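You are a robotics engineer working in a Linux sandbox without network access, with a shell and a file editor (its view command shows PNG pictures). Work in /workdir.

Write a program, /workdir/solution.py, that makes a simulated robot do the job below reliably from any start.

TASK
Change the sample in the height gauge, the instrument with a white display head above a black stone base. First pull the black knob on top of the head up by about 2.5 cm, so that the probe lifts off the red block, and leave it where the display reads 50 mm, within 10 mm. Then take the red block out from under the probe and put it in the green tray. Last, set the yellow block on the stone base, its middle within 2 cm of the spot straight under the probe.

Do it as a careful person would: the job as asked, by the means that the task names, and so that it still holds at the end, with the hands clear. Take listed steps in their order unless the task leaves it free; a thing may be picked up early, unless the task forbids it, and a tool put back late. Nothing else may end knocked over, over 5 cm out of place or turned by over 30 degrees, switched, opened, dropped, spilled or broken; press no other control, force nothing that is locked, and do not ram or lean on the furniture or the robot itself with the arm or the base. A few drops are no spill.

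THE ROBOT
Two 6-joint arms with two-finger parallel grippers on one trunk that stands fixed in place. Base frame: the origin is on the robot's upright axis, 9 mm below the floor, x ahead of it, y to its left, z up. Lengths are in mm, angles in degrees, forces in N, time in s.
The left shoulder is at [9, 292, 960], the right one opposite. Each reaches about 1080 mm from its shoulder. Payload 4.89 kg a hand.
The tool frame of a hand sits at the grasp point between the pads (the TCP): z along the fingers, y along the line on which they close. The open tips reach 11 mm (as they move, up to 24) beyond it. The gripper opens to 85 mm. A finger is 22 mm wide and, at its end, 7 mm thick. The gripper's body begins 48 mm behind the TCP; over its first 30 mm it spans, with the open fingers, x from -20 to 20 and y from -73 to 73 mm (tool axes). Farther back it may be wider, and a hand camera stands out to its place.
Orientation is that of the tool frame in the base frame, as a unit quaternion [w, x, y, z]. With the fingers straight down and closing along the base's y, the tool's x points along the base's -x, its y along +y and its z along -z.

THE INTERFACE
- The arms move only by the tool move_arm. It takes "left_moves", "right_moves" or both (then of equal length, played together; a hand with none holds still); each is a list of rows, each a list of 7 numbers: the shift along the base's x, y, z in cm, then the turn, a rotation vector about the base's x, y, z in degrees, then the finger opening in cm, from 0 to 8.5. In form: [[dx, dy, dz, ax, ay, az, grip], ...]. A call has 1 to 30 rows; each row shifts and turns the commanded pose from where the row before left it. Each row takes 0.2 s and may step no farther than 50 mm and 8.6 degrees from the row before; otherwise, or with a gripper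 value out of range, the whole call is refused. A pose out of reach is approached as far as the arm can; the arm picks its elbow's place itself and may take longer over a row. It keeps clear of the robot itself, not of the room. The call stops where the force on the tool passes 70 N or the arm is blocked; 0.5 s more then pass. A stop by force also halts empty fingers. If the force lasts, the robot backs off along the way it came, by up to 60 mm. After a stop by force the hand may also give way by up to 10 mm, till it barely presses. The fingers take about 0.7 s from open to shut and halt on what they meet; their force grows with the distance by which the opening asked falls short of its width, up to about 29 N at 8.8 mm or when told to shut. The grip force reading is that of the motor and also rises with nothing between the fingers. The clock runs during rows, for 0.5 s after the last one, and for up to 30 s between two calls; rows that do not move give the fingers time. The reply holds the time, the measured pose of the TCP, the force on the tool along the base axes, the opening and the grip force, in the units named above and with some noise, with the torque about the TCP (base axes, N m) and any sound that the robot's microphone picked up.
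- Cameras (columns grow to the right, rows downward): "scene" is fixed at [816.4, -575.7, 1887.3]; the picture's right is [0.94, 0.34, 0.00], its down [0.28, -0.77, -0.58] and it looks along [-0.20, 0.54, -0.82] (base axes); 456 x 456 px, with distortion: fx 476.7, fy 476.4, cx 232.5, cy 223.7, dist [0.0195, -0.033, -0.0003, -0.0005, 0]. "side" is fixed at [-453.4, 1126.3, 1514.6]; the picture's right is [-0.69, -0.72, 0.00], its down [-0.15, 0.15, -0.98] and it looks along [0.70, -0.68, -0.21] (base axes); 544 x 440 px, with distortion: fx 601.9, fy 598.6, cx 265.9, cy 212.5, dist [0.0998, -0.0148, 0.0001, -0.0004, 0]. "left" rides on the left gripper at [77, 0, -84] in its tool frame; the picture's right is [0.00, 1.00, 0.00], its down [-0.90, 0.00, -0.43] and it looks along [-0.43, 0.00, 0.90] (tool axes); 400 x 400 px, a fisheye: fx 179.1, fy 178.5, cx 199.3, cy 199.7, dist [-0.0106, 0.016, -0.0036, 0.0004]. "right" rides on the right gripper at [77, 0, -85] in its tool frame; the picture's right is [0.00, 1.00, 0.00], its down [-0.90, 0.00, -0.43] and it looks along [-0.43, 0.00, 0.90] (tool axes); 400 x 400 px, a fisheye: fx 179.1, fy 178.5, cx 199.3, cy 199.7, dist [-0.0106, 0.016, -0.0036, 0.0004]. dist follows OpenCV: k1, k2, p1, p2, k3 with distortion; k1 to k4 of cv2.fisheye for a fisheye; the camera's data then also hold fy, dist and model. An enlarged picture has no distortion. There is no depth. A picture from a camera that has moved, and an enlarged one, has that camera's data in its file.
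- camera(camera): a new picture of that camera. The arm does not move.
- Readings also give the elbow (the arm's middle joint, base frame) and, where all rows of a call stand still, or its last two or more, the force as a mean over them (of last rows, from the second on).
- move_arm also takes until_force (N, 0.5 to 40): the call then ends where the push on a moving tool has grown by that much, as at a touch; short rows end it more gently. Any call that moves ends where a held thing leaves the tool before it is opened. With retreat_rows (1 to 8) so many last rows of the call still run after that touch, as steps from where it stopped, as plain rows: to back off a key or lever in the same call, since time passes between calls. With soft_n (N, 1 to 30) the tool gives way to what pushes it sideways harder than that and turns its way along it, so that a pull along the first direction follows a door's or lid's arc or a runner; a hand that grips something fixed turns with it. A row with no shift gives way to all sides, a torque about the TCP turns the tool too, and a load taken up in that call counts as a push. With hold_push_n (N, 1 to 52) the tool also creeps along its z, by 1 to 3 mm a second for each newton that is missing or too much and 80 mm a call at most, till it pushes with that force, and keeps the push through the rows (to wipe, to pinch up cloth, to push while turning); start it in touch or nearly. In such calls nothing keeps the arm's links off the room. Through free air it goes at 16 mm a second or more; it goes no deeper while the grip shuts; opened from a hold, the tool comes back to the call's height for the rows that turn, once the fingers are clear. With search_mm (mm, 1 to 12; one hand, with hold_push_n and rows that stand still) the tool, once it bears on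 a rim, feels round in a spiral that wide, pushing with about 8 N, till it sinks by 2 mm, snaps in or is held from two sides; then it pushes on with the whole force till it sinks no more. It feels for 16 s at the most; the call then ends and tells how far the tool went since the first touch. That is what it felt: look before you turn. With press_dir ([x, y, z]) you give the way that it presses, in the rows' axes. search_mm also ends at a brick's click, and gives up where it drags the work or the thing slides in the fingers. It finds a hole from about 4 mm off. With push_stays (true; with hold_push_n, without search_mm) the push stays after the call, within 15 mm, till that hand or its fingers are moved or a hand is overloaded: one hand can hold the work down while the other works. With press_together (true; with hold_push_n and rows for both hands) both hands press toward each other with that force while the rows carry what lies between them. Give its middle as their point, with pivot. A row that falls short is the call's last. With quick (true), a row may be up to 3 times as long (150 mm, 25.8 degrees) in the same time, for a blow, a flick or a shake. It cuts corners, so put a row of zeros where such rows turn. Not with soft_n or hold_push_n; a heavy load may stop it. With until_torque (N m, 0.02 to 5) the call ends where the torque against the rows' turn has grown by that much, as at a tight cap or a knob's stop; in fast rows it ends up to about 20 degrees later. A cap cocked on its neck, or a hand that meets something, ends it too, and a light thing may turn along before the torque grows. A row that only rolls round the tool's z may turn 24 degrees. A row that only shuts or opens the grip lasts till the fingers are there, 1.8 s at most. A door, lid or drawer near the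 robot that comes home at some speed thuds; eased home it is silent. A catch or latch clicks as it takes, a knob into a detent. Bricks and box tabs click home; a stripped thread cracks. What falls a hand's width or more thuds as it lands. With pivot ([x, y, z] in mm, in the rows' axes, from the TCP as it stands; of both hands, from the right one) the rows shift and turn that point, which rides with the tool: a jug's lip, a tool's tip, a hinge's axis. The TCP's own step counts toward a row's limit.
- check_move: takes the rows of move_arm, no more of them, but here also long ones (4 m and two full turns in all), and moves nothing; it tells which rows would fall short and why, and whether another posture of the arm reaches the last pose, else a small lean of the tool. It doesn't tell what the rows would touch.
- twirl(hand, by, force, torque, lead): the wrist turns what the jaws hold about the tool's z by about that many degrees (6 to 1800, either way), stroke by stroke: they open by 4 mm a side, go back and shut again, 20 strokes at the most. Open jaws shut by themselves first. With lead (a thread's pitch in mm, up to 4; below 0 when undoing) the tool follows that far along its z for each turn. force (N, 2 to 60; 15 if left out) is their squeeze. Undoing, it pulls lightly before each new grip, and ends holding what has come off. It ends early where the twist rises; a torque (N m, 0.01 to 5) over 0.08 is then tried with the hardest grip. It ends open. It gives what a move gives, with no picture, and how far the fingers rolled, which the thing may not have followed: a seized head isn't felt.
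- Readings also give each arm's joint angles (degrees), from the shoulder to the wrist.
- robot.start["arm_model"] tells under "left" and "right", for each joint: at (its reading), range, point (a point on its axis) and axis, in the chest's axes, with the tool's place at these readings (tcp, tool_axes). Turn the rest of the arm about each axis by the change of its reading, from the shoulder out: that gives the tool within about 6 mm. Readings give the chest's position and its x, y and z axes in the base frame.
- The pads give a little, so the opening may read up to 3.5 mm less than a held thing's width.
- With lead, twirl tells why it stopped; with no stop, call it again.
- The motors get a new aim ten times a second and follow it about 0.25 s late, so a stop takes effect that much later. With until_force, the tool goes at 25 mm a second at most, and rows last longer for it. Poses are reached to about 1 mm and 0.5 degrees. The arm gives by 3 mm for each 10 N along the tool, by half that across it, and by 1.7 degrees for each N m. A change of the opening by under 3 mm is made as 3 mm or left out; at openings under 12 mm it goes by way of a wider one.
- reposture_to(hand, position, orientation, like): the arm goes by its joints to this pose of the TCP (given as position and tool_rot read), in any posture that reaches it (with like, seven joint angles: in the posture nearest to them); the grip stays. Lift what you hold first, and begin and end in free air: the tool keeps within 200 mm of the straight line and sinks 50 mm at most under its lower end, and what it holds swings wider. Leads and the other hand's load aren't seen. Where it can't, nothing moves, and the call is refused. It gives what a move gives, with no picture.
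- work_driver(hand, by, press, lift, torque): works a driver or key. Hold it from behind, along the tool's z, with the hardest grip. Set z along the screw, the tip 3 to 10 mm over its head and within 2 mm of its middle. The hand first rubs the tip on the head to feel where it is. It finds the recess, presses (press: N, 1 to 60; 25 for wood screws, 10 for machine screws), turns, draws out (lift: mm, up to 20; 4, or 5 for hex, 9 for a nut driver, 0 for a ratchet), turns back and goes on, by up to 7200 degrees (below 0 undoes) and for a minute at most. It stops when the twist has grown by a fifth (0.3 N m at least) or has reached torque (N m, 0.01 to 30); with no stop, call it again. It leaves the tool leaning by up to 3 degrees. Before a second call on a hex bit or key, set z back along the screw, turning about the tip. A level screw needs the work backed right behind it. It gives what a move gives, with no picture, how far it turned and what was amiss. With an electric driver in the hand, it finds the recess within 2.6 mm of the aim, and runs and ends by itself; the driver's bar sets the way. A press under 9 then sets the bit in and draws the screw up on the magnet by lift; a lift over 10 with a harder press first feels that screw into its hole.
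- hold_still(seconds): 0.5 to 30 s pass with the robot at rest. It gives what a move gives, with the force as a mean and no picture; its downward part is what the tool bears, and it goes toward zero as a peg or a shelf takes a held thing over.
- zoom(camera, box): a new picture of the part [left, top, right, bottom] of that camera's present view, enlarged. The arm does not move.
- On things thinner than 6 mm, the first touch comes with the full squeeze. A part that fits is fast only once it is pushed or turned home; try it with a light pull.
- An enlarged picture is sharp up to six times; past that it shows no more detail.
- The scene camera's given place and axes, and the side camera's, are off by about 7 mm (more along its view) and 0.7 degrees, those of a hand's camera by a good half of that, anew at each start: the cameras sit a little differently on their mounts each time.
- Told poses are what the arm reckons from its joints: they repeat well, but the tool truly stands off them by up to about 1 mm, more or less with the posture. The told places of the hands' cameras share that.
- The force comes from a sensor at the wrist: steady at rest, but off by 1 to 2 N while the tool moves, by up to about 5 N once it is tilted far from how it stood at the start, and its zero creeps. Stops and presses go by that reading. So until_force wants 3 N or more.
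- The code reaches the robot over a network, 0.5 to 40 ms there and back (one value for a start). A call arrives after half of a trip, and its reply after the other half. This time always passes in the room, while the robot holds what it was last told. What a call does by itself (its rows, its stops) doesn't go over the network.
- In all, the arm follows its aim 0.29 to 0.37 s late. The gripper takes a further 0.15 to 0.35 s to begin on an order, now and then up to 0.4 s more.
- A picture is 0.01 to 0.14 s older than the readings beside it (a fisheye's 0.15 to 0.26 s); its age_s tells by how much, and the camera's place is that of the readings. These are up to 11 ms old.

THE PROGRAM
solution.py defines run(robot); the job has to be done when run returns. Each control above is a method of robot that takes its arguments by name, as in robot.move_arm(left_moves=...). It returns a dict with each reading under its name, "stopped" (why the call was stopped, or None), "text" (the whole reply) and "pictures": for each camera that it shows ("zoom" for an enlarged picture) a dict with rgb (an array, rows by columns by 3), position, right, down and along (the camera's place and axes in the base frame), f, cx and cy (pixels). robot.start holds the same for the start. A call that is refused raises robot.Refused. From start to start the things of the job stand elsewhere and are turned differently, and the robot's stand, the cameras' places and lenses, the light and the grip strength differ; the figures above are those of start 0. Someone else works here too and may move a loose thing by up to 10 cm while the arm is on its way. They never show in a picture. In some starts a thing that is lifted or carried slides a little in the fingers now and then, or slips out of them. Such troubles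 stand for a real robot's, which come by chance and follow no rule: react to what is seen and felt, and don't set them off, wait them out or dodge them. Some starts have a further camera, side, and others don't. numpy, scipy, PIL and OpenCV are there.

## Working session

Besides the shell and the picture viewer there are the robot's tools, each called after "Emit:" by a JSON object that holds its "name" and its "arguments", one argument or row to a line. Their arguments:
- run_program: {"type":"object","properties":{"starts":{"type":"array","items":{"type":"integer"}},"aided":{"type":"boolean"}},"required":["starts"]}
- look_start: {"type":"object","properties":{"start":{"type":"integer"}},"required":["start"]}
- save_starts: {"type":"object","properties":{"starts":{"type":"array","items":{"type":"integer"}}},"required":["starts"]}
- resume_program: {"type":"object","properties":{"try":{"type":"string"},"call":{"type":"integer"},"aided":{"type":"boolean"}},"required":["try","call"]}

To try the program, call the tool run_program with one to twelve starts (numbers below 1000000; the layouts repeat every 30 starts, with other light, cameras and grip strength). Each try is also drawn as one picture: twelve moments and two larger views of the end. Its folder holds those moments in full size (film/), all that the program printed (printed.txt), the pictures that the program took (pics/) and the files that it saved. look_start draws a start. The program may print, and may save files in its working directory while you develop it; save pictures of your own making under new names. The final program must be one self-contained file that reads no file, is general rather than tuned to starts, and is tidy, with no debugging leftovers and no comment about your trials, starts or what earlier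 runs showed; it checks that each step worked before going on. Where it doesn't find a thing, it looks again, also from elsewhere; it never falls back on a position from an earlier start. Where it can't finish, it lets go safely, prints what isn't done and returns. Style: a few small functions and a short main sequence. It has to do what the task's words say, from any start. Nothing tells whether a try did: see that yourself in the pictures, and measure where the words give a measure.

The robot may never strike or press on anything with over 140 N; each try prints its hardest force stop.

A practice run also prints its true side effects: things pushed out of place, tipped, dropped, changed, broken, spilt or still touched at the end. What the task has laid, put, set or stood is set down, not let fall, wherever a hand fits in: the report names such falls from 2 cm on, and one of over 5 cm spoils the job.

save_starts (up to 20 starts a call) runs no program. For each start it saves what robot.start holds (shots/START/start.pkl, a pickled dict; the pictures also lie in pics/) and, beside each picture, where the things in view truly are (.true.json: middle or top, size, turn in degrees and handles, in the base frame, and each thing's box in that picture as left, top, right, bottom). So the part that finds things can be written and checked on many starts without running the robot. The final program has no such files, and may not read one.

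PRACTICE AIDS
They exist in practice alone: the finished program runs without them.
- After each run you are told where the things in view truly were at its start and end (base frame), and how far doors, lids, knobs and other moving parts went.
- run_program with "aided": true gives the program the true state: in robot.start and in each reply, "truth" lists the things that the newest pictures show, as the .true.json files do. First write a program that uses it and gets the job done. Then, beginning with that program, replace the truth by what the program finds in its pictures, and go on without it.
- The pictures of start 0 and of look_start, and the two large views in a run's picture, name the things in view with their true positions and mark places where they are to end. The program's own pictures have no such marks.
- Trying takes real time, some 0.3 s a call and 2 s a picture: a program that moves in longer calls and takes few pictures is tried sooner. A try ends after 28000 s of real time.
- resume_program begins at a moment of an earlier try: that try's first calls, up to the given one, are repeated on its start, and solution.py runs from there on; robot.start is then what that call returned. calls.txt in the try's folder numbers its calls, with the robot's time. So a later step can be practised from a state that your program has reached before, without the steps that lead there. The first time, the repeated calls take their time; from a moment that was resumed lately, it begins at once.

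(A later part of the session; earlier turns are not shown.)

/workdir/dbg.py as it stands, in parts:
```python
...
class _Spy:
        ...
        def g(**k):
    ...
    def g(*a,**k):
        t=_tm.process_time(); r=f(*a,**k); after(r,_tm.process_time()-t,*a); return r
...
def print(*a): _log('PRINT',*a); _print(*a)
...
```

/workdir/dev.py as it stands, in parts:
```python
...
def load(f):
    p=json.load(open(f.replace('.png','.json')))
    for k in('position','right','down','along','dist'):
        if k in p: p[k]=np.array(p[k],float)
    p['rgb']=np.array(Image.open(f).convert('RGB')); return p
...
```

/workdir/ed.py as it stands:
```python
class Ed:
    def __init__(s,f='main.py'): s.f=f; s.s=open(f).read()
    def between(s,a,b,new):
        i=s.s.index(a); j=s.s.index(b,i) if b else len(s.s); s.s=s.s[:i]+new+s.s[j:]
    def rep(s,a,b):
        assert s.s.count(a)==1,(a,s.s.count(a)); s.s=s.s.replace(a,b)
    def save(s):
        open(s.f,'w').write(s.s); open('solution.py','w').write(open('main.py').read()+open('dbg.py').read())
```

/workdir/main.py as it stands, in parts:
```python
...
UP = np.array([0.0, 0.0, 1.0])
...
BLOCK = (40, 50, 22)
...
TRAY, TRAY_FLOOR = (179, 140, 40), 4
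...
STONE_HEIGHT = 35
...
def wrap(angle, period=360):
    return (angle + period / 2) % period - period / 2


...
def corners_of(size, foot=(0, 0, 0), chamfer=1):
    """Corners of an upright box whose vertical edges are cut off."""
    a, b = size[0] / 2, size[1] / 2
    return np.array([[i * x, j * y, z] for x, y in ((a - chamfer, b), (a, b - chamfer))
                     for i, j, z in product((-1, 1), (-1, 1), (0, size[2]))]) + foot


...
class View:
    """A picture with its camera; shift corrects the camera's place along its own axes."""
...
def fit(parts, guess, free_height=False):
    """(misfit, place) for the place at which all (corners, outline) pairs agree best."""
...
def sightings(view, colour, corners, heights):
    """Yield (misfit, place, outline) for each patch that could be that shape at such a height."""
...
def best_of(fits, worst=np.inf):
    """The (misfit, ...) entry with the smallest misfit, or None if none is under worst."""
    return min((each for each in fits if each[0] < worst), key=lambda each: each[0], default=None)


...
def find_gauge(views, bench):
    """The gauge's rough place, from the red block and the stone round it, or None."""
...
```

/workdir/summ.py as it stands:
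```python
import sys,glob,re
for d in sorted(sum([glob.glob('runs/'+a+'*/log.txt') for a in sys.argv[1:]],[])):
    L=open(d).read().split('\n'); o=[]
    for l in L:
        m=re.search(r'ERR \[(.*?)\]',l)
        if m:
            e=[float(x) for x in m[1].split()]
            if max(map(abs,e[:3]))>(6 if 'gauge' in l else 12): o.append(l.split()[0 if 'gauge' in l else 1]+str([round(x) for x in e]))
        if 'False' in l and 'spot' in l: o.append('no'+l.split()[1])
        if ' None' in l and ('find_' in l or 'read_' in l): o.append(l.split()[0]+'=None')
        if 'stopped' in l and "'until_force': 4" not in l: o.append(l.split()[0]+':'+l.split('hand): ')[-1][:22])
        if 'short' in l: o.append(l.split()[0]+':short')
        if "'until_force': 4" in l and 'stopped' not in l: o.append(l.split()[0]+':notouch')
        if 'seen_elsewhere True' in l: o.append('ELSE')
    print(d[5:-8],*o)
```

View /tmp/s21.png

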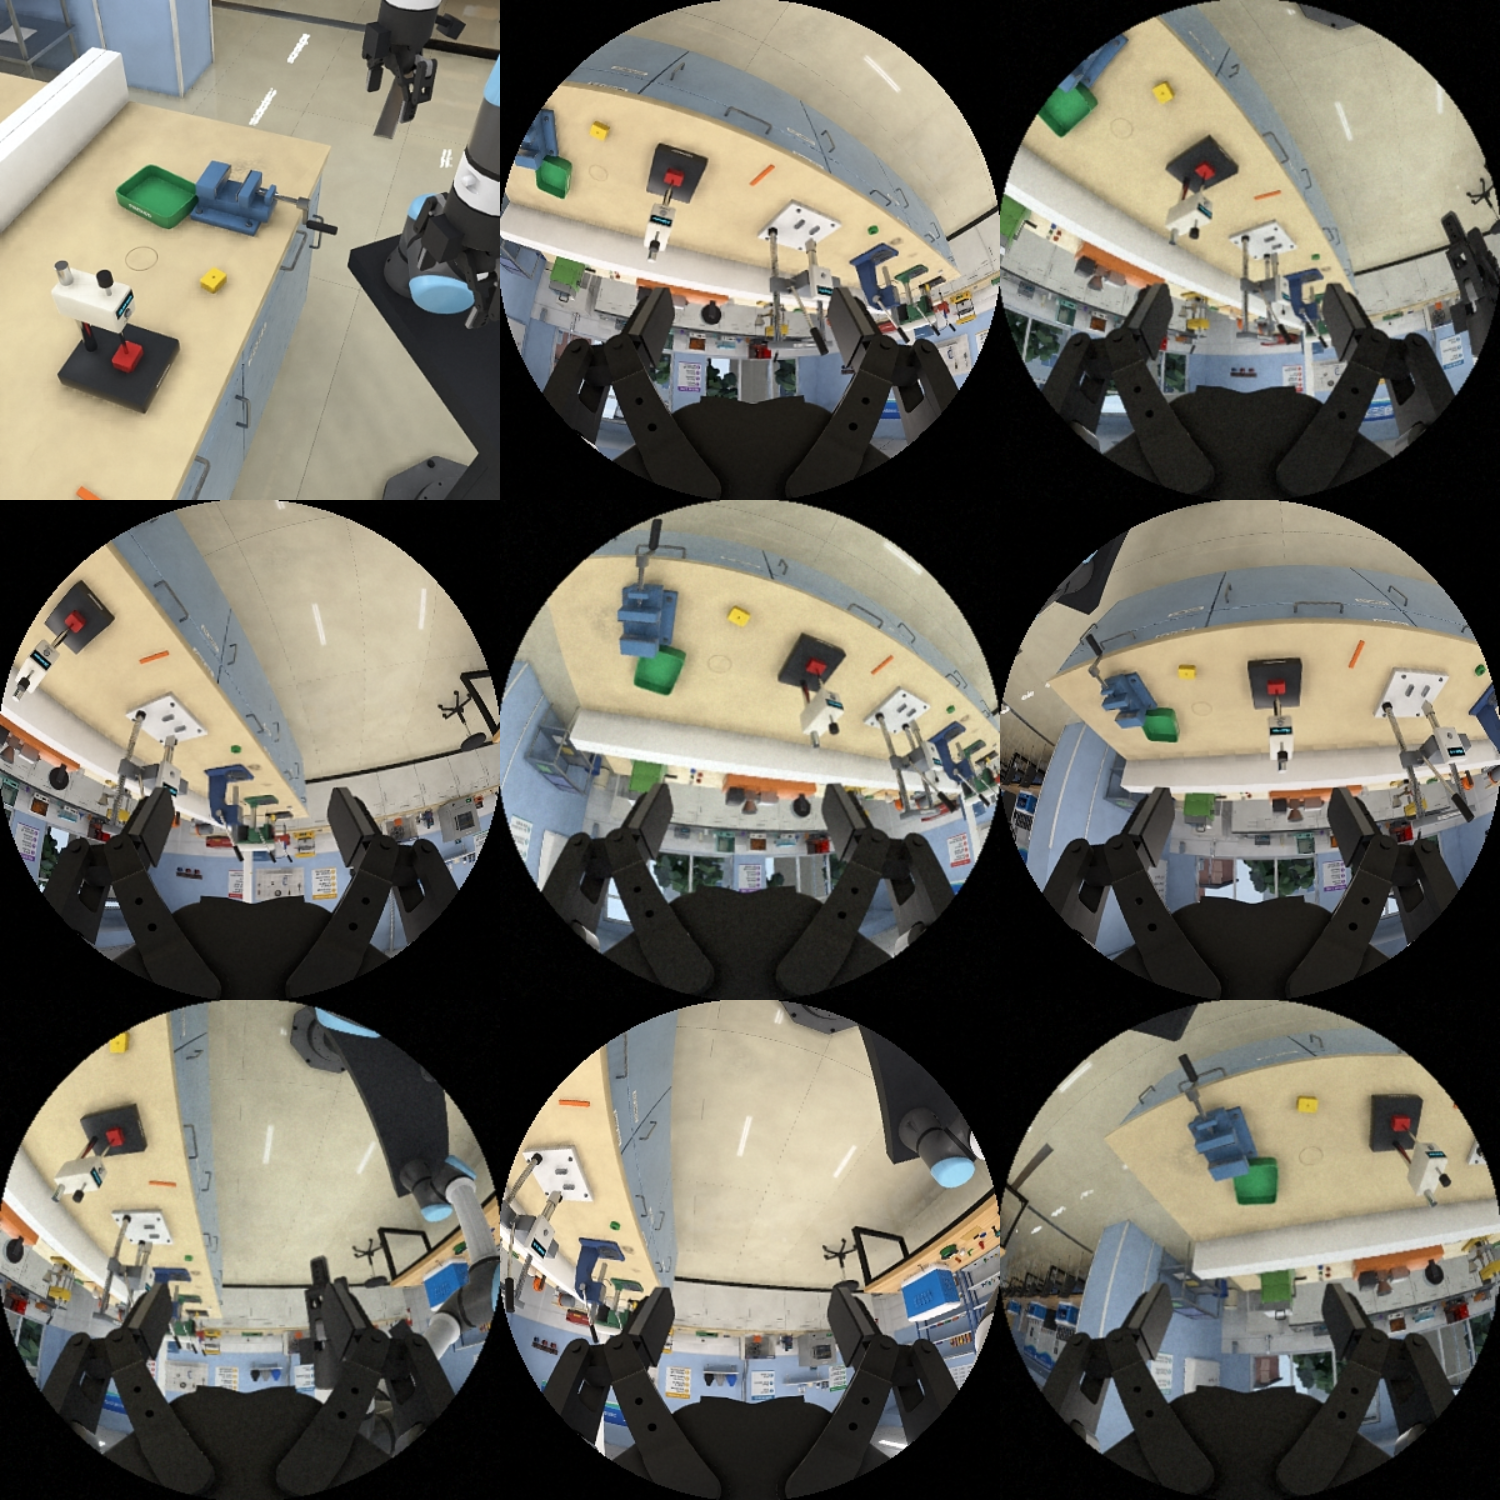

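View /tmp/s53.png

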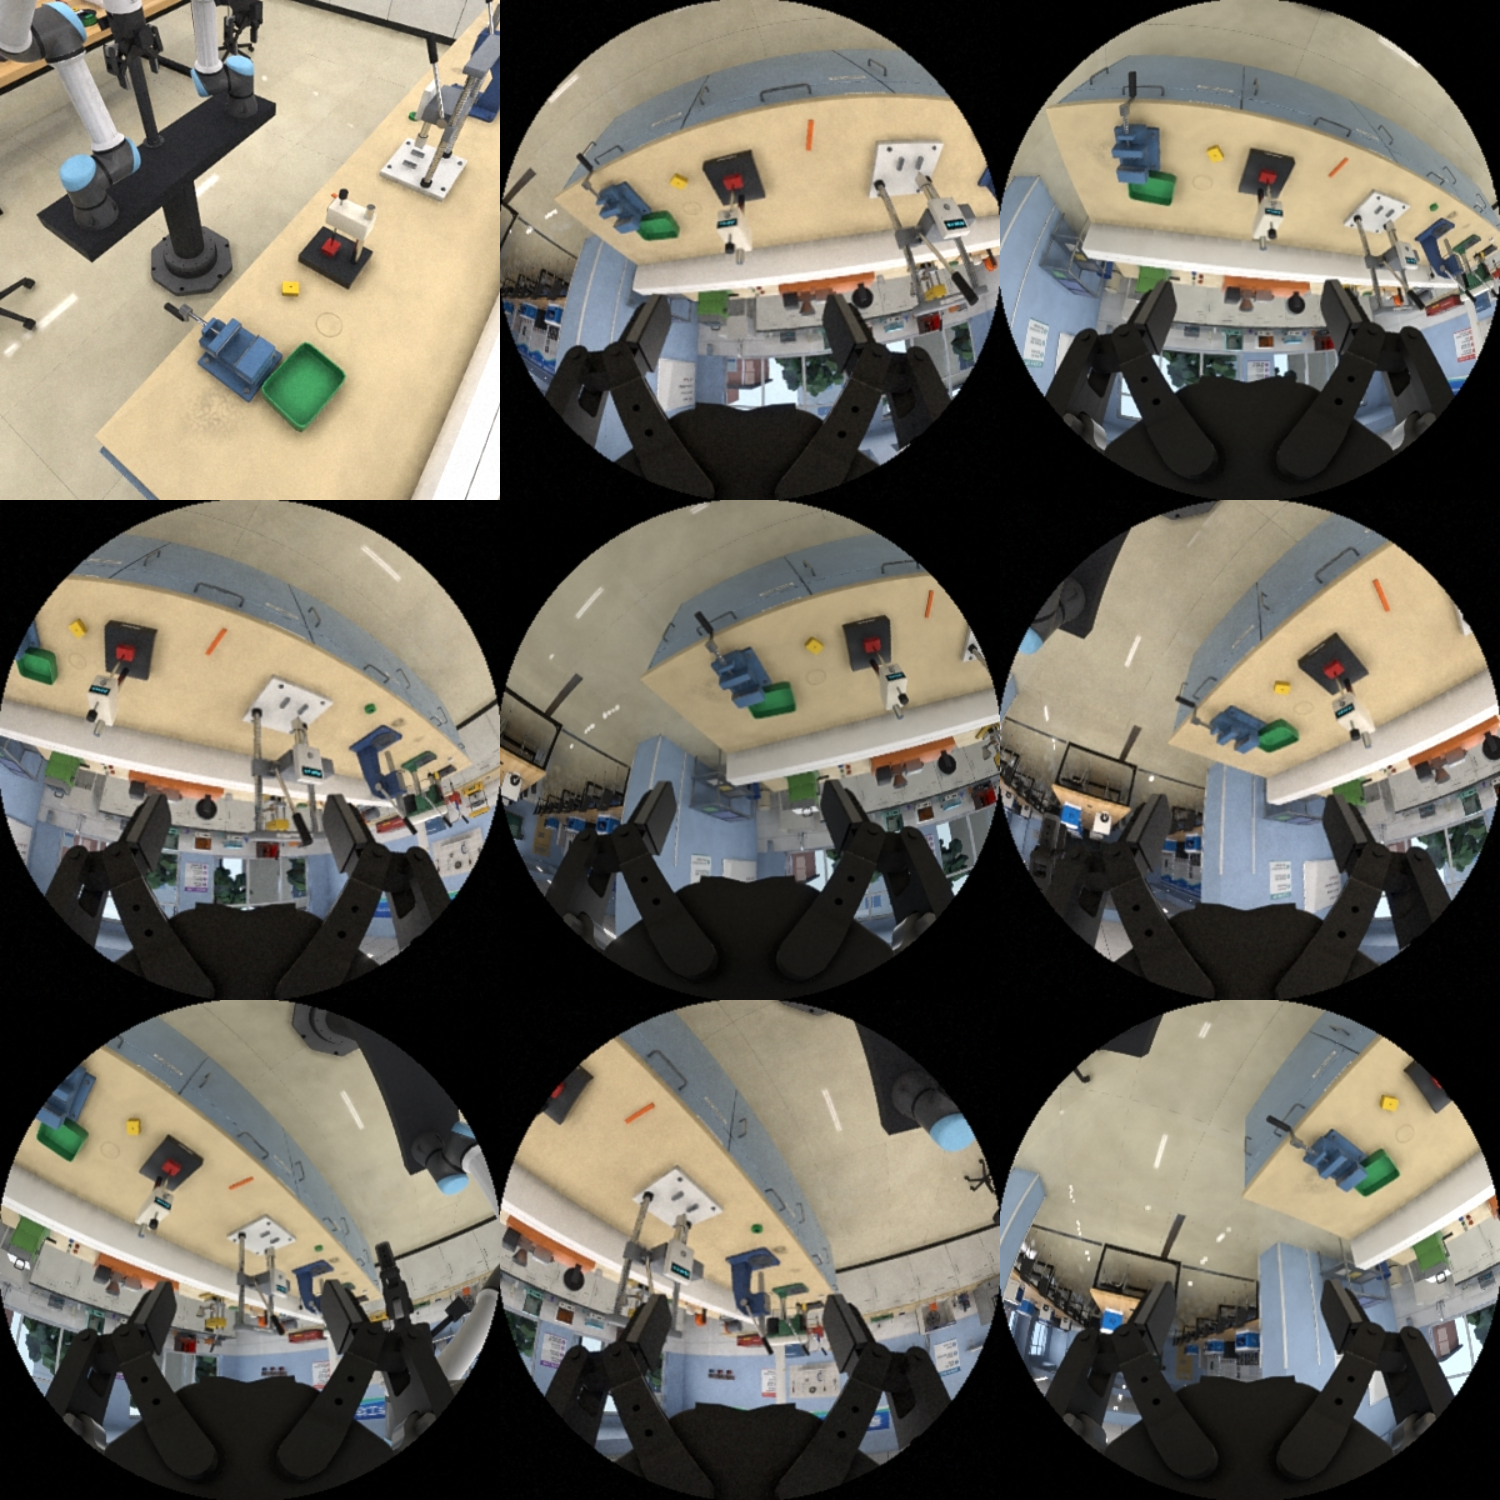

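```bash
cd /workdir && python3 - <<'E'
from ed import Ed
e=Ed()
e.between('def find_bench(views):','def find_gauge(','''def crossings(views, colour, corners):
    """Yield the heights at which two views' lines of sight to a thing cross."""
    found = [best_of(sightings(view, colour, corners, range(600, 1100, 70)), 4) for view in views]
    for (_, place, a), (_, _, b) in combinations(filter(None, found), 2):
        misfit, place = fit([(corners, a), (corners, b)], place, free_height=True)
        if misfit < 8 and a.aim @ b.aim < 0.97:
            yield place[2]


def find_bench(views):
    """The bench's height, if the things on it agree about that, or None."""
    heights = np.array([*crossings(views, "green", corners_of(TRAY, chamfer=10)),
                        *crossings(views, "yellow", corners_of(BLOCK, chamfer=4)),
                        *crossings(views, "red", corners_of(BLOCK, STONE_HEIGHT * UP, chamfer=4))])
    agreeing = max((heights[abs(heights - each) < 25] for each in heights), key=len, default=[])
    return np.median(agreeing) if len(agreeing) > 1 else None


''')
e.rep("import chain, islice","import chain, combinations, islice")
e.save()
E
cat > ev_bench.py <<'E'
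import sys,glob,pickle,time
from main import *
from multiprocessing import Pool
np.set_printoptions(precision=0,suppress=True,linewidth=200)
def one(f):
    P=pickle.load(open(f,'rb'))
    if len(P)<10 or P[6]['cam']!='scene': return None
    T={}
    for p in P[:14][::-1]: T.update(p['T'])
    a=T.get('height gauge anvil')
    if not a: return None
    V=[View(p['pic'],p['shift']) for p in P[6:9]]
    t=time.process_time()
    h=[np.array(list(crossings(V,c,k)))-a['top'][2]+35 for c,k in(("green",corners_of(TRAY,chamfer=10)),("yellow",corners_of(BLOCK,chamfer=4)),("red",corners_of(BLOCK,35*UP,chamfer=4)))]
    t=time.process_time()-t
    z=find_bench(V); g=z and find_gauge(V,z)
    return f[5:-10],*h,z and round(z-a['top'][2]+35),None if g is None else np.r_[g[:3]-a['top'],wrap(g[3]-a['yaw']-90)],round(t,1)
with Pool(2) as p:
    for r in p.imap(one,sorted(sum([glob.glob(f'runs/{a}*/views.pkl') for a in sys.argv[1:]],[]))):
        if r: print(*r)
E
OMP_NUM_THREADS=1 python3 ev_bench.py 0
```

```text
009_start1 [] [-3.] [-7.] -5 [ 2. -2. -5.  0.] 2.0
009_start2 [-18.] [] [] None None 2.3
009_start3 [] [11.] [11.] 11 [  6. -16.  11.  -0.] 2.1
009_start4 [-4.] [-2.] [-6.] -4 [ -4. -11.  -4.   0.] 2.1
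009_start5 [-4.] [-6.] [-4.] -4 [ 7.  0. -4. -0.] 2.0
009_start6 [9.] [43.] [18.] 18 [-9.  1. 18.  0.] 2.5
010_start1 [-2.  1.  0.] [-3.  2.  3.] [-6.  1. -2.] 0 [ 4. -4.  0. -0.] 3.8
010_start4 [-5.  0. -4.] [-3. -0.  8.] [-6.  0. -1.] -1 [ -2. -13.  -1.   0.] 3.9
010_start5 [-0. -5.  5.] [-1. -3.  8.] [-3. -1.  1.] -1 [ 5. -0. -1. -1.] 3.9
010_start6 [17. 20.  2.] [23. 23. -3.] [15. 15. -3.] 15 [-10.  -1.  15.  -0.] 4.1
011_start10 [  0.   4. -10.] [ 1.  3. -9.] [  5.   2. -14.] 1 [-1. -6.  1. -0.] 3.9
011_start11 [22. 10.  7.] [11.  5.  3.] [ 8.  3. -1.] 7 [-10.  -4.   7.   1.] 3.6
011_start12 [-11. -11.  -8.] [-14. -14.  -6.] [-13. -11.  -7.] -11 [ 14.   4. -11.  -1.] 3.7
011_start13 [16. 12. -2.] [18. -1.] [21. -2.] 12 [ 5. 14. 12.  1.] 4.1
011_start4 [-4.  0. -3.] [-2. -1. -1.] [-5. -0.  0.] -1 [ -2. -13.  -1.   0.] 3.8
011_start7 [ -4. -14.  -3.] [ -3. -17.   1.] [ -5. -15.   1.] -4 [ 6.  4. -4.  0.] 3.7
011_start8 [  4. -10.   4.] [ 4. -3. 12.] [ 3. -5.  5.] 4 [-3. -6.  4. -1.] 3.9
011_start9 [  8.   7. -14.] [ 18.  12. -11.] [ 12.   6. -12.] 7 [ -7. -10.   7.  -1.] 3.6
012_start14 [-4.] [-4.] [ -7. -11.   5.] -4 [-2. -6. -4.  1.] 3.1
012_start15 [ 9.  6. 13.] [ 8. 15.  6.] [ 5. 12. -0.] 8 [ 5. -2.  8. -1.] 4.1
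012_start16 [-15. -40.   3.] [-15. -52.   2.] [-23. -50.  -2.] -15 [ 19.  -7. -15.   1.] 4.1
012_start17 [-7. -5. -4.] [-1.  1.  2.] [-2.  0. -4.] -2 [ 1. -7. -2. -1.] 4.1
012_start18 [] [] [] None None 1.4
012_start19 [ 5. 10. -3.] [ 2.  5. -3.] [ 6.  8. -1.] 5 [ 1. -5.  5.  0.] 3.6
012_start20 [-1.] [-12. -10.  -3.] [-14.   2.  -4.] -4 [ 14. -12.  -4.   1.] 3.7
012_start4 [-5.  0. -3.] [-3. -1.  1.] [-6.  1. -1.] -1 [ -2. -13.  -1.   0.] 3.8
015_start15 [6. 9. 1.] [4. 7. 4.] [3. 8. 3.] 4 [ 5. -2.  4. -1.] 3.9
015_start17 [-5. -4.  1.] [-2. -2.  2.] [-3. -0. -1.] -2 [ 0. -3. -2. -0.] 4.0
015_start18 [] [] [] None None 1.4
015_start20 [-5.] [-15.  -8.  -3.] [-16.  -4.  -5.] -5 [ 13. -11.  -5.   1.] 3.7
015_start4 [-6.  0. -5.] [-4. -0.  1.] [-6.  1. -4.] -4 [ -4. -11.  -4.   0.] 3.7
021_start21 [] [-11.   1.  -6.] [-3.  1. -6.] -4 [ 3. -1. -4.  0.] 3.8
021_start24 [-6. -8.  3.] [-5. -7.  7.] [-6. -1.  5.] -5 [ 4.  4. -5. -1.] 3.8
021_start25 [-16.   0.   0.] [ 3.  4. -8.] [ 0. -1. -8.] 0 [-8.  7.  0.  0.] 3.6
021_start26 [-12. -13.  -4.] [-16. -14.  -1.] [ -9. -10.  -2.] -10 [  6.  -4. -10.  -0.] 4.1
021_start27 [] [-70.  11.] [-16. -25.   2.] -16 [ -0. -15. -16.   1.] 3.4
021_start28 [ 8.  9. -4.] [8. 9. 1.] [ 3.  6. -5.] 6 [-1. -2.  6. -1.] 3.7
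021_start29 [ -4.   5. -16.] [  2.   8. -12.] [  2.   8. -14.] 2 [-3. 11.  2.  0.] 3.9
021_start52 [-3.  2. -4.] [ 1.  8. -1.] [ 2. -5. -3.] -1 [ 3. -1. -1. -1.] 3.9
021_start53 [] [10. 16. -0.] [12. 18. -1.] 11 [-14.   1.  11.  -0.] 3.8
```

Emit:
{"name": "run_program", "arguments": {
  "starts": [21,53,48,30,31,32,33,35,36,37],
  "aided": true
}}

```text
start 21: the program ran to its end; ended at 171 s after 115 calls; force stops 0; side effects: none; picture: runs/022_start21/film.png
truly, at the start (base frame, mm): height gauge probe middle [750.0, -391.0, 1070.0], slid to 46.4 (shut 0.0, open 70.0); test block middle [750.0, -391.0, 903.0], turned -133.0 degrees; finished parts tray middle [564.0, -839.0, 877.0], turned 123.0 degrees; marked drilling block middle [529.0, -533.0, 868.0], turned 32.0 degrees; height gauge anvil top [750.0, -391.0, 892.0], turned -133.0 degrees
truly, at the end (base frame, mm): height gauge probe middle [750.0, -391.0, 1096.0], slid to 21.0 (shut 0.0, open 70.0); test block middle [582.0, -828.0, 872.0], turned -53.0 degrees; finished parts tray middle [564.0, -839.0, 877.0], turned 123.0 degrees; marked drilling block middle [748.0, -391.0, 903.0], turned 48.0 degrees; height gauge anvil top [750.0, -391.0, 892.0], turned -133.0 degrees
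truly, parts that move: height gauge probe slides from 0 (shut) to 70 (open) mm: 46.4 at the start, 20.9 to 46.8 on the way, 21 at the end; height gauge zero button slides from 0 (shut) to 3 (open) mm: -0 at the start, -0 to -0 on the way, -0 at the end; test bars drawer slides from 0 (shut) to 340 (open) mm: 0 at the start, 0 to 0 on the way, 0 at the end; bench vice jaw slides from 0 (shut) to 45 (open) mm: 0 at the start, 0 to 0 on the way, 0 at the end; nozzles drawer slides from 0 (shut) to 340 (open) mm: 0 at the start, 0 to 0 on the way, 0 at the end; bench vice handle turns from 0 (shut) to 360 (open) degrees: 0 at the start, 0 to 0 on the way, 0 at the end
The sample is changed.

start 53: the program ran to its end; ended at 186 s after 123 calls; force stops 0; side effects: none; picture: runs/022_start53/film.png
truly, at the start (base frame, mm): height gauge probe middle [840.0, -120.0, 1067.0], slid to 46.4 (shut 0.0, open 70.0); test block middle [840.0, -120.0, 899.0], turned -89.0 degrees; finished parts tray middle [999.0, -516.0, 873.0], turned 83.0 degrees; marked drilling block middle [814.0, -298.0, 864.0], turned 34.0 degrees; height gauge anvil top [840.0, -120.0, 888.0], turned -89.0 degrees
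truly, at the end (base frame, mm): height gauge probe middle [840.0, -120.0, 1092.0], slid to 20.8 (shut 0.0, open 70.0); test block middle [1020.0, -522.0, 868.0], turned -126.0 degrees; finished parts tray middle [999.0, -516.0, 873.0], turned 83.0 degrees; marked drilling block middle [841.0, -121.0, 899.0], turned 1.0 degrees; height gauge anvil top [840.0, -120.0, 888.0], turned -89.0 degrees
truly, parts that move: height gauge probe slides from 0 (shut) to 70 (open) mm: 46.4 at the start, 20.8 to 46.6 on the way, 20.8 at the end; height gauge zero button slides from 0 (shut) to 3 (open) mm: -0 at the start, -0 to -0 on the way, -0 at the end; test bars drawer slides from 0 (shut) to 340 (open) mm: 0 at the start, 0 to 0 on the way, 0 at the end; bench vice jaw slides from 0 (shut) to 45 (open) mm: 0 at the start, 0 to 0 on the way, 0 at the end; nozzles drawer slides from 0 (shut) to 340 (open) mm: 0 at the start, 0 to 0 on the way, 0 at the end; bench vice handle turns from 0 (shut) to 360 (open) degrees: 0 at the start, 0 to 0 on the way, 0 at the end
Trying again: nothing green is to be seen
The sample is changed.

start 48: the program ran to its end; ended at 186 s after 128 calls; force stops 0; side effects: none; picture: runs/022_start48/film.png
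truly, at the start (base frame, mm): height gauge probe middle [815.0, 98.0, 1063.0], slid to 46.4 (shut 0.0, open 70.0); test block middle [815.0, 98.0, 896.0], turned -85.0 degrees; finished parts tray middle [902.0, -125.0, 870.0], turned 121.0 degrees; marked drilling block middle [656.0, -15.0, 861.0], turned 29.0 degrees; height gauge anvil top [815.0, 98.0, 885.0], turned -85.0 degrees
truly, at the end (base frame, mm): height gauge probe middle [815.0, 98.0, 1090.0], slid to 19.7 (shut 0.0, open 70.0); test block middle [921.0, -114.0, 865.0], turned -71.0 degrees; finished parts tray middle [902.0, -125.0, 870.0], turned 121.0 degrees; marked drilling block middle [813.0, 97.0, 896.0], turned 4.0 degrees; height gauge anvil top [815.0, 98.0, 885.0], turned -85.0 degrees
truly, parts that move: height gauge probe slides from 0 (shut) to 70 (open) mm: 46.4 at the start, 19.6 to 46.4 on the way, 19.7 at the end; height gauge zero button slides from 0 (shut) to 3 (open) mm: -0 at the start, -0 to -0 on the way, -0 at the end; test bars drawer slides from 0 (shut) to 340 (open) mm: 0 at the start, 0 to 0 on the way, 0 at the end; bend tester lever turns from 0 (shut) to 70 (open) degrees: -0 at the start, -0 to -0 on the way, -0 at the end; bench vice jaw slides from 0 (shut) to 45 (open) mm: 0 at the start, 0 to 0 on the way, 0 at the end; nozzles drawer slides from 0 (shut) to 340 (open) mm: 0 at the start, 0 to 0 on the way, 0 at the end; bench vice handle turns from 0 (shut) to 360 (open) degrees: 0 at the start, 0 to 0 on the way, 0 at the end
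Trying again: the block slipped out of the fingers
The sample is changed.

start 30: the program ran to its end; ended at 161 s after 110 calls; force stops 0; side effects: none; picture: runs/022_start30/film.png
truly, at the start (base frame, mm): height gauge probe middle [878.0, 173.0, 1058.0], slid to 46.4 (shut 0.0, open 70.0); test block middle [878.0, 173.0, 890.0], turned -89.0 degrees; finished parts tray middle [1012.0, -81.0, 864.0], turned -9.0 degrees; marked drilling block middle [807.0, 32.0, 855.0], turned 30.0 degrees; height gauge anvil top [878.0, 173.0, 879.0], turned -89.0 degrees
truly, at the end (base frame, mm): height gauge probe middle [878.0, 173.0, 1083.0], slid to 20.8 (shut 0.0, open 70.0); test block middle [1015.0, -74.0, 859.0], turned -26.0 degrees; finished parts tray middle [1012.0, -81.0, 864.0], turned -9.0 degrees; marked drilling block middle [876.0, 173.0, 890.0], turned 1.0 degrees; height gauge anvil top [878.0, 173.0, 879.0], turned -89.0 degrees
truly, parts that move: height gauge probe slides from 0 (shut) to 70 (open) mm: 46.4 at the start, 20.7 to 46.7 on the way, 20.8 at the end; height gauge zero button slides from 0 (shut) to 3 (open) mm: -0 at the start, -0 to -0 on the way, -0 at the end; test bars drawer slides from 0 (shut) to 340 (open) mm: 0 at the start, 0 to 0 on the way, 0 at the end; bend tester lever turns from 0 (shut) to 70 (open) degrees: -0 at the start, -0 to -0 on the way, -0 at the end; bench vice jaw slides from 0 (shut) to 45 (open) mm: 0 at the start, 0 to 0 on the way, 0 at the end; nozzles drawer slides from 0 (shut) to 340 (open) mm: 0 at the start, 0 to 0 on the way, 0 at the end; bench vice handle turns from 0 (shut) to 360 (open) degrees: 0 at the start, 0 to 0 on the way, 0 at the end
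The sample is changed.

start 31: the program ran to its end; ended at 173 s after 117 calls; force stops 0; side effects: none; picture: runs/022_start31/film.png
truly, at the start (base frame, mm): height gauge probe middle [741.0, 240.0, 1057.0], slid to 46.4 (shut 0.0, open 70.0); test block middle [741.0, 240.0, 890.0], turned -84.0 degrees; finished parts tray middle [730.0, -71.0, 864.0], turned 3.0 degrees; marked drilling block middle [643.0, 42.0, 855.0], turned 113.0 degrees; height gauge anvil top [741.0, 240.0, 879.0], turned -84.0 degrees
truly, at the end (base frame, mm): height gauge probe middle [741.0, 240.0, 1082.0], slid to 21.7 (shut 0.0, open 70.0); test block middle [728.0, -49.0, 859.0], turned -1.0 degrees; finished parts tray middle [730.0, -71.0, 864.0], turned 3.0 degrees; marked drilling block middle [740.0, 239.0, 890.0], turned -174.0 degrees; height gauge anvil top [741.0, 240.0, 879.0], turned -84.0 degrees
truly, parts that move: height gauge probe slides from 0 (shut) to 70 (open) mm: 46.4 at the start, 21.7 to 46.6 on the way, 21.7 at the end; height gauge zero button slides from 0 (shut) to 3 (open) mm: -0 at the start, -0 to -0 on the way, -0 at the end; test bars drawer slides from 0 (shut) to 340 (open) mm: 0 at the start, 0 to 0 on the way, 0 at the end; bend tester lever turns from 0 (shut) to 70 (open) degrees: -0 at the start, -0 to -0 on the way, -0 at the end; bend tester zero button slides from 0 (shut) to 3 (open) mm: -0 at the start, -0 to -0 on the way, -0 at the end; bench vice jaw slides from 0 (shut) to 45 (open) mm: 0 at the start, 0 to 0 on the way, 0 at the end; bench vice handle turns from 0 (shut) to 360 (open) degrees: 0 at the start, 0 to 0 on the way, 0 at the end; nozzles drawer slides from 0 (shut) to 340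 (open) mm: 0 at the start, 0 to 0 on the way, 0 at the end
The sample is changed.

start 32: the program ran to its end; ended at 177 s after 118 calls; force stops 0; side effects: none; picture: runs/022_start32/film.png
truly, at the start (base frame, mm): height gauge probe middle [1065.0, 533.0, 1070.0], slid to 46.4 (shut 0.0, open 70.0); test block middle [1065.0, 533.0, 902.0], turned -131.0 degrees; finished parts tray middle [967.0, 106.0, 876.0], turned 0.0 degrees; marked drilling block middle [918.0, 408.0, 867.0], turned -52.0 degrees; height gauge anvil top [1065.0, 533.0, 891.0], turned -131.0 degrees
truly, at the end (base frame, mm): height gauge probe middle [1065.0, 533.0, 1095.0], slid to 20.5 (shut 0.0, open 70.0); test block middle [967.0, 85.0, 871.0], turned -170.0 degrees; finished parts tray middle [967.0, 106.0, 876.0], turned 0.0 degrees; marked drilling block middle [1064.0, 534.0, 902.0], turned -40.0 degrees; height gauge anvil top [1065.0, 533.0, 891.0], turned -131.0 degrees
truly, parts that move: height gauge probe slides from 0 (shut) to 70 (open) mm: 46.4 at the start, 20.4 to 46.5 on the way, 20.5 at the end; height gauge zero button slides from 0 (shut) to 3 (open) mm: -0 at the start, -0 to -0 on the way, -0 at the end; test bars drawer slides from 0 (shut) to 340 (open) mm: 0 at the start, 0 to 0 on the way, 0 at the end; bench vice jaw slides from 0 (shut) to 45 (open) mm: 0 at the start, 0 to 0 on the way, 0 at the end; nozzles drawer slides from 0 (shut) to 340 (open) mm: 0 at the start, 0 to 0 on the way, 0 at the end; bench vice handle turns from 0 (shut) to 360 (open) degrees: 0 at the start, 0 to 0 on the way, 0 at the end
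The sample is changed.

start 33: the program ran to its end; ended at 196 s after 132 calls; force stops 0; side effects: none; picture: runs/022_start33/film.png
truly, at the start (base frame, mm): height gauge probe middle [844.0, 42.0, 1064.0], slid to 46.4 (shut 0.0, open 70.0); test block middle [844.0, 42.0, 896.0], turned -93.0 degrees; finished parts tray middle [961.0, -275.0, 870.0], turned 152.0 degrees; marked drilling block middle [759.0, -170.0, 861.0], turned 179.0 degrees; height gauge anvil top [844.0, 42.0, 885.0], turned -93.0 degrees
truly, at the end (base frame, mm): height gauge probe middle [844.0, 42.0, 1089.0], slid to 20.8 (shut 0.0, open 70.0); test block middle [968.0, -258.0, 865.0], turned -19.0 degrees; finished parts tray middle [961.0, -275.0, 870.0], turned 152.0 degrees; marked drilling block middle [844.0, 41.0, 896.0], turned 178.0 degrees; height gauge anvil top [844.0, 42.0, 885.0], turned -93.0 degrees
truly, parts that move: height gauge probe slides from 0 (shut) to 70 (open) mm: 46.4 at the start, 20.7 to 46.5 on the way, 20.8 at the end; height gauge zero button slides from 0 (shut) to 3 (open) mm: -0 at the start, -0 to -0 on the way, -0 at the end; test bars drawer slides from 0 (shut) to 340 (open) mm: 0 at the start, 0 to 0 on the way, 0 at the end; bend tester lever turns from 0 (shut) to 70 (open) degrees: -0 at the start, -0 to -0 on the way, -0 at the end; bench vice jaw slides from 0 (shut) to 45 (open) mm: 0 at the start, 0 to 0 on the way, 0 at the end; nozzles drawer slides from 0 (shut) to 340 (open) mm: 0 at the start, 0 to 0 on the way, 0 at the end; bench vice handle turns from 0 (shut) to 360 (open) degrees: 0 at the start, 0 to 0 on the way, 0 at the end
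Trying again: the right hand didn't get there: None
Trying again: the right hand didn't get there: None
Trying again: the yellow block wasn't between the fingers
The sample is changed.

start 35: the program ran to its end; ended at 168 s after 114 calls; force stops 0; side effects: none; picture: runs/022_start35/film.png
truly, at the start (base frame, mm): height gauge probe middle [878.0, 96.0, 1062.0], slid to 46.4 (shut 0.0, open 70.0); test block middle [878.0, 96.0, 894.0], turned -91.0 degrees; finished parts tray middle [907.0, -213.0, 868.0], turned 137.0 degrees; marked drilling block middle [732.0, -84.0, 859.0], turned 34.0 degrees; height gauge anvil top [878.0, 96.0, 883.0], turned -91.0 degrees
truly, at the end (base frame, mm): height gauge probe middle [878.0, 96.0, 1087.0], slid to 20.9 (shut 0.0, open 70.0); test block middle [906.0, -217.0, 863.0], turned -47.0 degrees; finished parts tray middle [907.0, -213.0, 868.0], turned 137.0 degrees; marked drilling block middle [879.0, 95.0, 894.0], turned -1.0 degrees; height gauge anvil top [878.0, 96.0, 883.0], turned -91.0 degrees
truly, parts that move: height gauge probe slides from 0 (shut) to 70 (open) mm: 46.4 at the start, 20.8 to 46.5 on the way, 20.9 at the end; height gauge zero button slides from 0 (shut) to 3 (open) mm: -0 at the start, -0 to -0 on the way, -0 at the end; test bars drawer slides from 0 (shut) to 340 (open) mm: 0 at the start, 0 to 0 on the way, 0 at the end; bend tester lever turns from 0 (shut) to 70 (open) degrees: -0 at the start, -0 to -0 on the way, -0 at the end; bench vice jaw slides from 0 (shut) to 45 (open) mm: 0 at the start, 0 to 0 on the way, 0 at the end; nozzles drawer slides from 0 (shut) to 340 (open) mm: 0 at the start, 0 to 0 on the way, 0 at the end; bench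 vice handle turns from 0 (shut) to 360 (open) degrees: 0 at the start, 0 to 0 on the way, 0 at the end
The sample is changed.

start 36: the program ran to its end; ended at 175 s after 117 calls; force stops 0; side effects: none; picture: runs/022_start36/film.png
truly, at the start (base frame, mm): height gauge probe middle [732.0, 168.0, 1055.0], slid to 46.4 (shut 0.0, open 70.0); test block middle [732.0, 168.0, 888.0], turned -88.0 degrees; finished parts tray middle [1017.0, -23.0, 862.0], turned -86.0 degrees; marked drilling block middle [628.0, -22.0, 853.0], turned 96.0 degrees; height gauge anvil top [732.0, 168.0, 877.0], turned -88.0 degrees
truly, at the end (base frame, mm): height gauge probe middle [732.0, 168.0, 1081.0], slid to 20.8 (shut 0.0, open 70.0); test block middle [1036.0, -22.0, 857.0], turned -82.0 degrees; finished parts tray middle [1017.0, -23.0, 862.0], turned -86.0 degrees; marked drilling block middle [732.0, 166.0, 888.0], turned 91.0 degrees; height gauge anvil top [732.0, 168.0, 877.0], turned -88.0 degrees
truly, parts that move: height gauge probe slides from 0 (shut) to 70 (open) mm: 46.4 at the start, 20.7 to 46.4 on the way, 20.8 at the end; height gauge zero button slides from 0 (shut) to 3 (open) mm: -0 at the start, -0 to -0 on the way, -0 at the end; test bars drawer slides from 0 (shut) to 340 (open) mm: 0 at the start, 0 to 0 on the way, 0 at the end; bend tester lever turns from 0 (shut) to 70 (open) degrees: -0 at the start, -0 to -0 on the way, -0 at the end; bench vice jaw slides from 0 (shut) to 45 (open) mm: 0 at the start, 0 to 0 on the way, 0 at the end; nozzles drawer slides from 0 (shut) to 340 (open) mm: 0 at the start, 0 to 0 on the way, 0 at the end; bench vice handle turns from 0 (shut) to 360 (open) degrees: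 0 at the start, 0 to 0 on the way, 0 at the end
The sample is changed.

start 37: the program ran to its end; ended at 233 s after 158 calls; force stops 0; side effects: none; picture: runs/022_start37/film.png
truly, at the start (base frame, mm): height gauge probe middle [775.0, 347.0, 1070.0], slid to 46.4 (shut 0.0, open 70.0); test block middle [775.0, 347.0, 902.0], turned -93.0 degrees; finished parts tray middle [983.0, -6.0, 876.0], turned -61.0 degrees; marked drilling block middle [670.0, 111.0, 867.0], turned 34.0 degrees; height gauge anvil top [775.0, 347.0, 891.0], turned -93.0 degrees
truly, at the end (base frame, mm): height gauge probe middle [775.0, 347.0, 1095.0], slid to 21.1 (shut 0.0, open 70.0); test block middle [1004.0, 3.0, 871.0], turned -83.0 degrees; finished parts tray middle [983.0, -6.0, 876.0], turned -61.0 degrees; marked drilling block middle [775.0, 348.0, 902.0], turned 87.0 degrees; height gauge anvil top [775.0, 347.0, 891.0], turned -93.0 degrees
truly, parts that move: height gauge probe slides from 0 (shut) to 70 (open) mm: 46.4 at the start, 21 to 46.4 on the way, 21.1 at the end; height gauge zero button slides from 0 (shut) to 3 (open) mm: -0 at the start, -0 to -0 on the way, -0 at the end; bend tester lever turns from 0 (shut) to 70 (open) degrees: -0 at the start, -0 to -0 on the way, -0 at the end; test bars drawer slides from 0 (shut) to 340 (open) mm: 0 at the start, 0 to 0 on the way, 0 at the end; bend tester zero button slides from 0 (shut) to 3 (open) mm: -0 at the start, -0 to -0 on the way, -0 at the end; bend tester ram slides from 0 (shut) to 50 (open) mm: -0 at the start, -0 to -0 on the way, -0 at the end; bench vice jaw slides from 0 (shut) to 45 (open) mm: 0 at the start, 0 to 0 on the way, 0 at the end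; nozzles drawer slides from 0 (shut) to 340 (open) mm: 0 at the start, 0 to 0 on the way, 0 at the end
Trying again: the block slipped out of the fingers
Trying again: the block slipped out of the fingers
Trying again: the block slipped out of the fingers
The sample is changed.
```

```bash
cd /workdir && python3 summ.py 022 | sed 's/ nogreen//g'
```

```text
022_start21 green[7, -14, 0, -1] noyellow
022_start30
022_start31 noyellow
022_start32 noyellow yellow[7, -21, 0, 1]
022_start33 noyellow yellow[14, 13, 0, -82]
022_start35
022_start36 noyellow yellow[-9, 13, 0, -1]
022_start37 noyellow yellow[9, 19, 1, -1] #100:the held thing left th #113:the held thing left th #127:the held thing left th
022_start48 noyellow #95:the held thing left th noyellow
022_start53 green[-16, 11, 1, -1] noyellow noyellow
```

```bash
cd /workdir && grep -B12 -A14 "nothing green" runs/022_start53/log.txt | cut -c1-170; echo =======; grep -B7 -A3 "PRINT Trying" runs/022_start33/log.txt | cut -c1-200; echo ======; grep -B7 -A4 "PRINT Trying" runs/022_start37/log.txt | grep -v "plan_\|green" | cut -c1-150
```

```text
#72 camera right
  spot green True [1001.9 -517.5  854.    83.4] (179, 140, 40) ERR [ 2.9 -1.5  1.   0.4] 0.1s
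  spot green True [1001.9 -517.5  854.    83.4] (179, 140, 40) ERR [ 2.9 -1.5  1.   0.4] 0.1s
  plan_tray right -9.4 [1011.7 -514.9  885.   -35.9   33. ] 1.3s
#73 t=109.9 right 4r  [1012.3, -515.0, 941.2] F [-0.6, 0.5, -0.9] o 50.0 elb 42.9  
   ~ test [1018.0, -519.0, 913.0] -126.0 [896.0, 929.0]
   ~ test [1017.0, -519.0, 913.0] -126.0 [896.0, 929.0]
#75 camera right
  spot green False 0.1s
  spot green False 0.1s
#76 camera scene
  spot green False 0.1s
PRINT Trying again: nothing green is to be seen
  plan_tray right -9.4 [1011.7 -514.9  885.   -35.9   33. ] 1.3s
#77 t=113.6 right 1r  [1012.0, -514.9, 941.6] F [-0.3, 0.5, -0.9] o 50.0 elb 42.9  
#79 camera right
  spot green True [1002.4 -518.   854.   -96.7] (179, 140, 40) ERR [ 3.4 -2.   1.   0.3] 0.2s
  spot green True [1002.4 -518.   854.   -96.7] (179, 140, 40) ERR [ 3.4 -2.   1.   0.3] 0.2s
  plan_tray right -9.4 [1012.1 -515.4  885.   -35.9   33. ] 1.3s
#80 t=117.1 right 1r  [1011.4, -515.6, 941.8] F [0.1, 0.5, -0.2] o 50.0 elb 43.2  
   ~ test [1017.0, -520.0, 913.0] -126.0 [896.0, 930.0]
#81 t=120.0 right 11r {'until_force': 6} [1011.5, -515.9, 902.1] F [-0.9, 1.2, 3.2] o 50.0 elb 45.6  
   ~ test [1017.0, -520.0, 873.0] -126.0 [857.0, 890.0]
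#82 t=121.4 right 23r {'until_force': 4} [1011.2, -515.8, 902.1] F [-1.2, 0.8, 0.8] o 50.0 elb 46.0 stopped in row 5 (right hand): the force on the tool changed by as muc
   ~ test [1017.0, -520.0, 873.0] -125.0 [857.0, 890.0]
#83 t=123.9 right 7r  [1011.3, -515.8, 902.1] F [-0.2, 0.7, -0.3] o 71.8 elb 45.6  
   ~ test [1020.0, -522.0, 868.0] -126.0 [857.0, 879.0]
=======
   ~ test [968.0, -258.0, 915.0] -19.0 [904.0, 926.0]
#76 t=108.9 right 11r {'until_force': 6} [964.6, -266.2, 888.5] F [0.0, -1.1, 1.4] o 49.9 elb 50.1  
   ~ test [968.0, -258.0, 873.0] -19.0 [862.0, 885.0]
#77 t=111.8 right 13r {'until_force': 4} [964.6, -266.0, 880.4] F [-0.3, -0.9, 2.7] o 49.9 elb 49.9 stopped in row 12 (right hand): the force on the tool changed by as much as was asked; the commanded
   ~ test [968.0, -258.0, 865.0] -19.0 [854.0, 876.0]
#78 t=114.3 right 7r  [964.6, -266.0, 880.4] F [-0.2, -0.7, 1.9] o 71.5 elb 49.9  
#79 t=116.2 right 6r  [949.1, -301.9, 924.4] F [7.3, 22.6, -6.9] o 71.5 elb 52.6  
PRINT Trying again: the right hand didn't get there: None
#81 camera right
  spot green True [ 959.6 -271.3  849.7  -30.3] (179, 140, 40) ERR [-1.4  3.7 -0.3 -2.3] 0.1s
  spot red True [ 971.1 -249.8  853.7   69.4] (40, 50, 22) ERR [ 3.1  8.2 -0.3 -1.6] 0.5s
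--
  plan_stone right -6.0 [831.8  43.6 911.7  -2.5  52. ] 0.0s
  plan_grasp right -1.2 [ 762.5 -158.1  876.7    7.3   46. ] 0.0s
  plan_drag right -26.7 [ 752.8 -115.1  887.2   20.3   45. ] 0.2s
  plan_grasp right -1.2 [ 762.5 -158.1  876.7    7.3   46. ] 0.0s
  plan_drag right -26.7 [ 752.8 -115.1  887.2   20.3   45. ] 0.2s
  plan_block_view right 1.0 [ 792.4 -154.3  979.7    7.3   44. ] 0.2s
#85 t=123.9 right 13r  [790.3, -166.2, 984.0] F [-0.3, -0.7, 0.1] o 71.5 elb 96.5  
PRINT Trying again: the right hand didn't get there: None
#87 camera right
  spot green True [ 961.1 -275.5  849.7  -27.2] (179, 140, 40) ERR [ 0.1 -0.5 -0.3  0.8] 0.1s
  spot yellow True [ 758.1 -169.4  849.7   88.2] (40, 50, 22) ERR [-0.9  0.6 -0.3 -0.8] 0.7s
--
   ~ mark [797.0, -132.0, 861.0] 178.0 [850.0, 872.0]
#95 camera right
  seen_elsewhere False 0.0s
#96 t=141.3 right 7r  [748.0, -170.0, 876.0] F [-0.4, 0.1, 0.0] o 0.0 elb 107.0  
   ~ mark [798.0, -133.0, 861.0] -180.0 [850.0, 872.0]
#97 t=144.2 right 7r  [748.0, -170.0, 876.0] F [-0.1, 0.2, 0.0] o 62.0 elb 107.0  
#98 t=146.1 right 6r  [698.1, -168.9, 924.9] F [0.0, -0.1, -0.9] o 62.0 elb 114.3  
PRINT Trying again: the yellow block wasn't between the fingers
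#100 camera right
  spot green False 0.0s
  spot yellow True [ 793.2 -132.5  849.7   90.7] (40, 50, 22) ERR [-4.8  0.5 -0.3  0.7] 0.5s
======
#96 t=139.9 left 3r {'until_force': 6} [663.0, 120.0, 884.1] F [-1.5, -1.2, -1.1] o 72.0 elb 117.0  
#98 camera left
  seen_elsewhere False 0.1s
#99 t=143.5 left 7r  [663.0, 120.0, 884.3] F [-1.6, -1.4, -1.5] o 50.4 elb 117.0  
   ~ mark [669.0, 111.0, 867.0] 34.0 [856.0, 878.0]
#100 t=145.7 left 7r  [662.0, 120.7, 938.5] F [-1.7, -1.9, -2.0] o 39.2 elb 116.0 stopped in row 7 (left hand): the held thing left the tool; the comm
   ~ mark [664.0, 111.0, 867.0] 36.0 [856.0, 878.0]
PRINT Trying again: the block slipped out of the fingers
#103 camera left
  spot yellow True [662.2 112.6 857.  -53.7] (40, 50, 22) ERR [-1.8  1.6  1.   0.3] 0.6s
--
#108 t=156.5 left 3r  [630.5, 153.6, 925.4] F [-1.2, -1.8, -1.6] o 72.4 elb 123.5  
#109 t=159.6 left 2r {'until_force': 6} [656.5, 120.3, 883.2] F [-1.7, -1.7, -1.3] o 72.4 elb 118.5  
#111 camera left
  seen_elsewhere False 0.0s
#112 t=163.4 left 7r  [656.5, 120.3, 883.3] F [-1.7, -1.3, -1.5] o 50.0 elb 118.5  
#113 t=165.2 left 7r  [656.3, 119.4, 930.2] F [-1.8, -1.5, -2.1] o 38.8 elb 117.5 stopped in row 7 (left hand): the held thing left the tool; the comm
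   ~ mark [664.0, 109.0, 867.0] 36.0 [856.0, 878.0]
PRINT Trying again: the block slipped out of the fingers
#116 camera left
  spot yellow True [662.5 111.2 857.  125.9] (40, 50, 22) ERR [-1.5  2.2  1.  -0.1] 0.5s
--
#122 t=176.7 left 2r  [630.9, 153.4, 926.5] F [-1.9, -1.8, -1.3] o 72.0 elb 123.5  
#123 t=179.8 left 3r {'until_force': 6} [656.1, 117.9, 883.0] F [-1.9, -1.6, -1.6] o 72.0 elb 118.4  
#125 camera left
  seen_elsewhere False 0.1s
#126 t=183.5 left 7r  [656.8, 117.9, 883.1] F [-2.1, -1.7, -1.4] o 50.0 elb 118.3  
#127 t=185.4 left 7r  [656.8, 118.7, 937.3] F [-1.7, -1.5, -1.9] o 14.4 elb 117.2 stopped in row 7 (left hand): the held thing left the tool; the comm
   ~ mark [665.0, 108.0, 867.0] 36.0 [856.0, 878.0]
PRINT Trying again: the block slipped out of the fingers
#130 camera left
  spot yellow True [662.9 109.9 857.  126.8] (40, 50, 22) ERR [-2.1  1.9  1.   0.8] 0.5s
```

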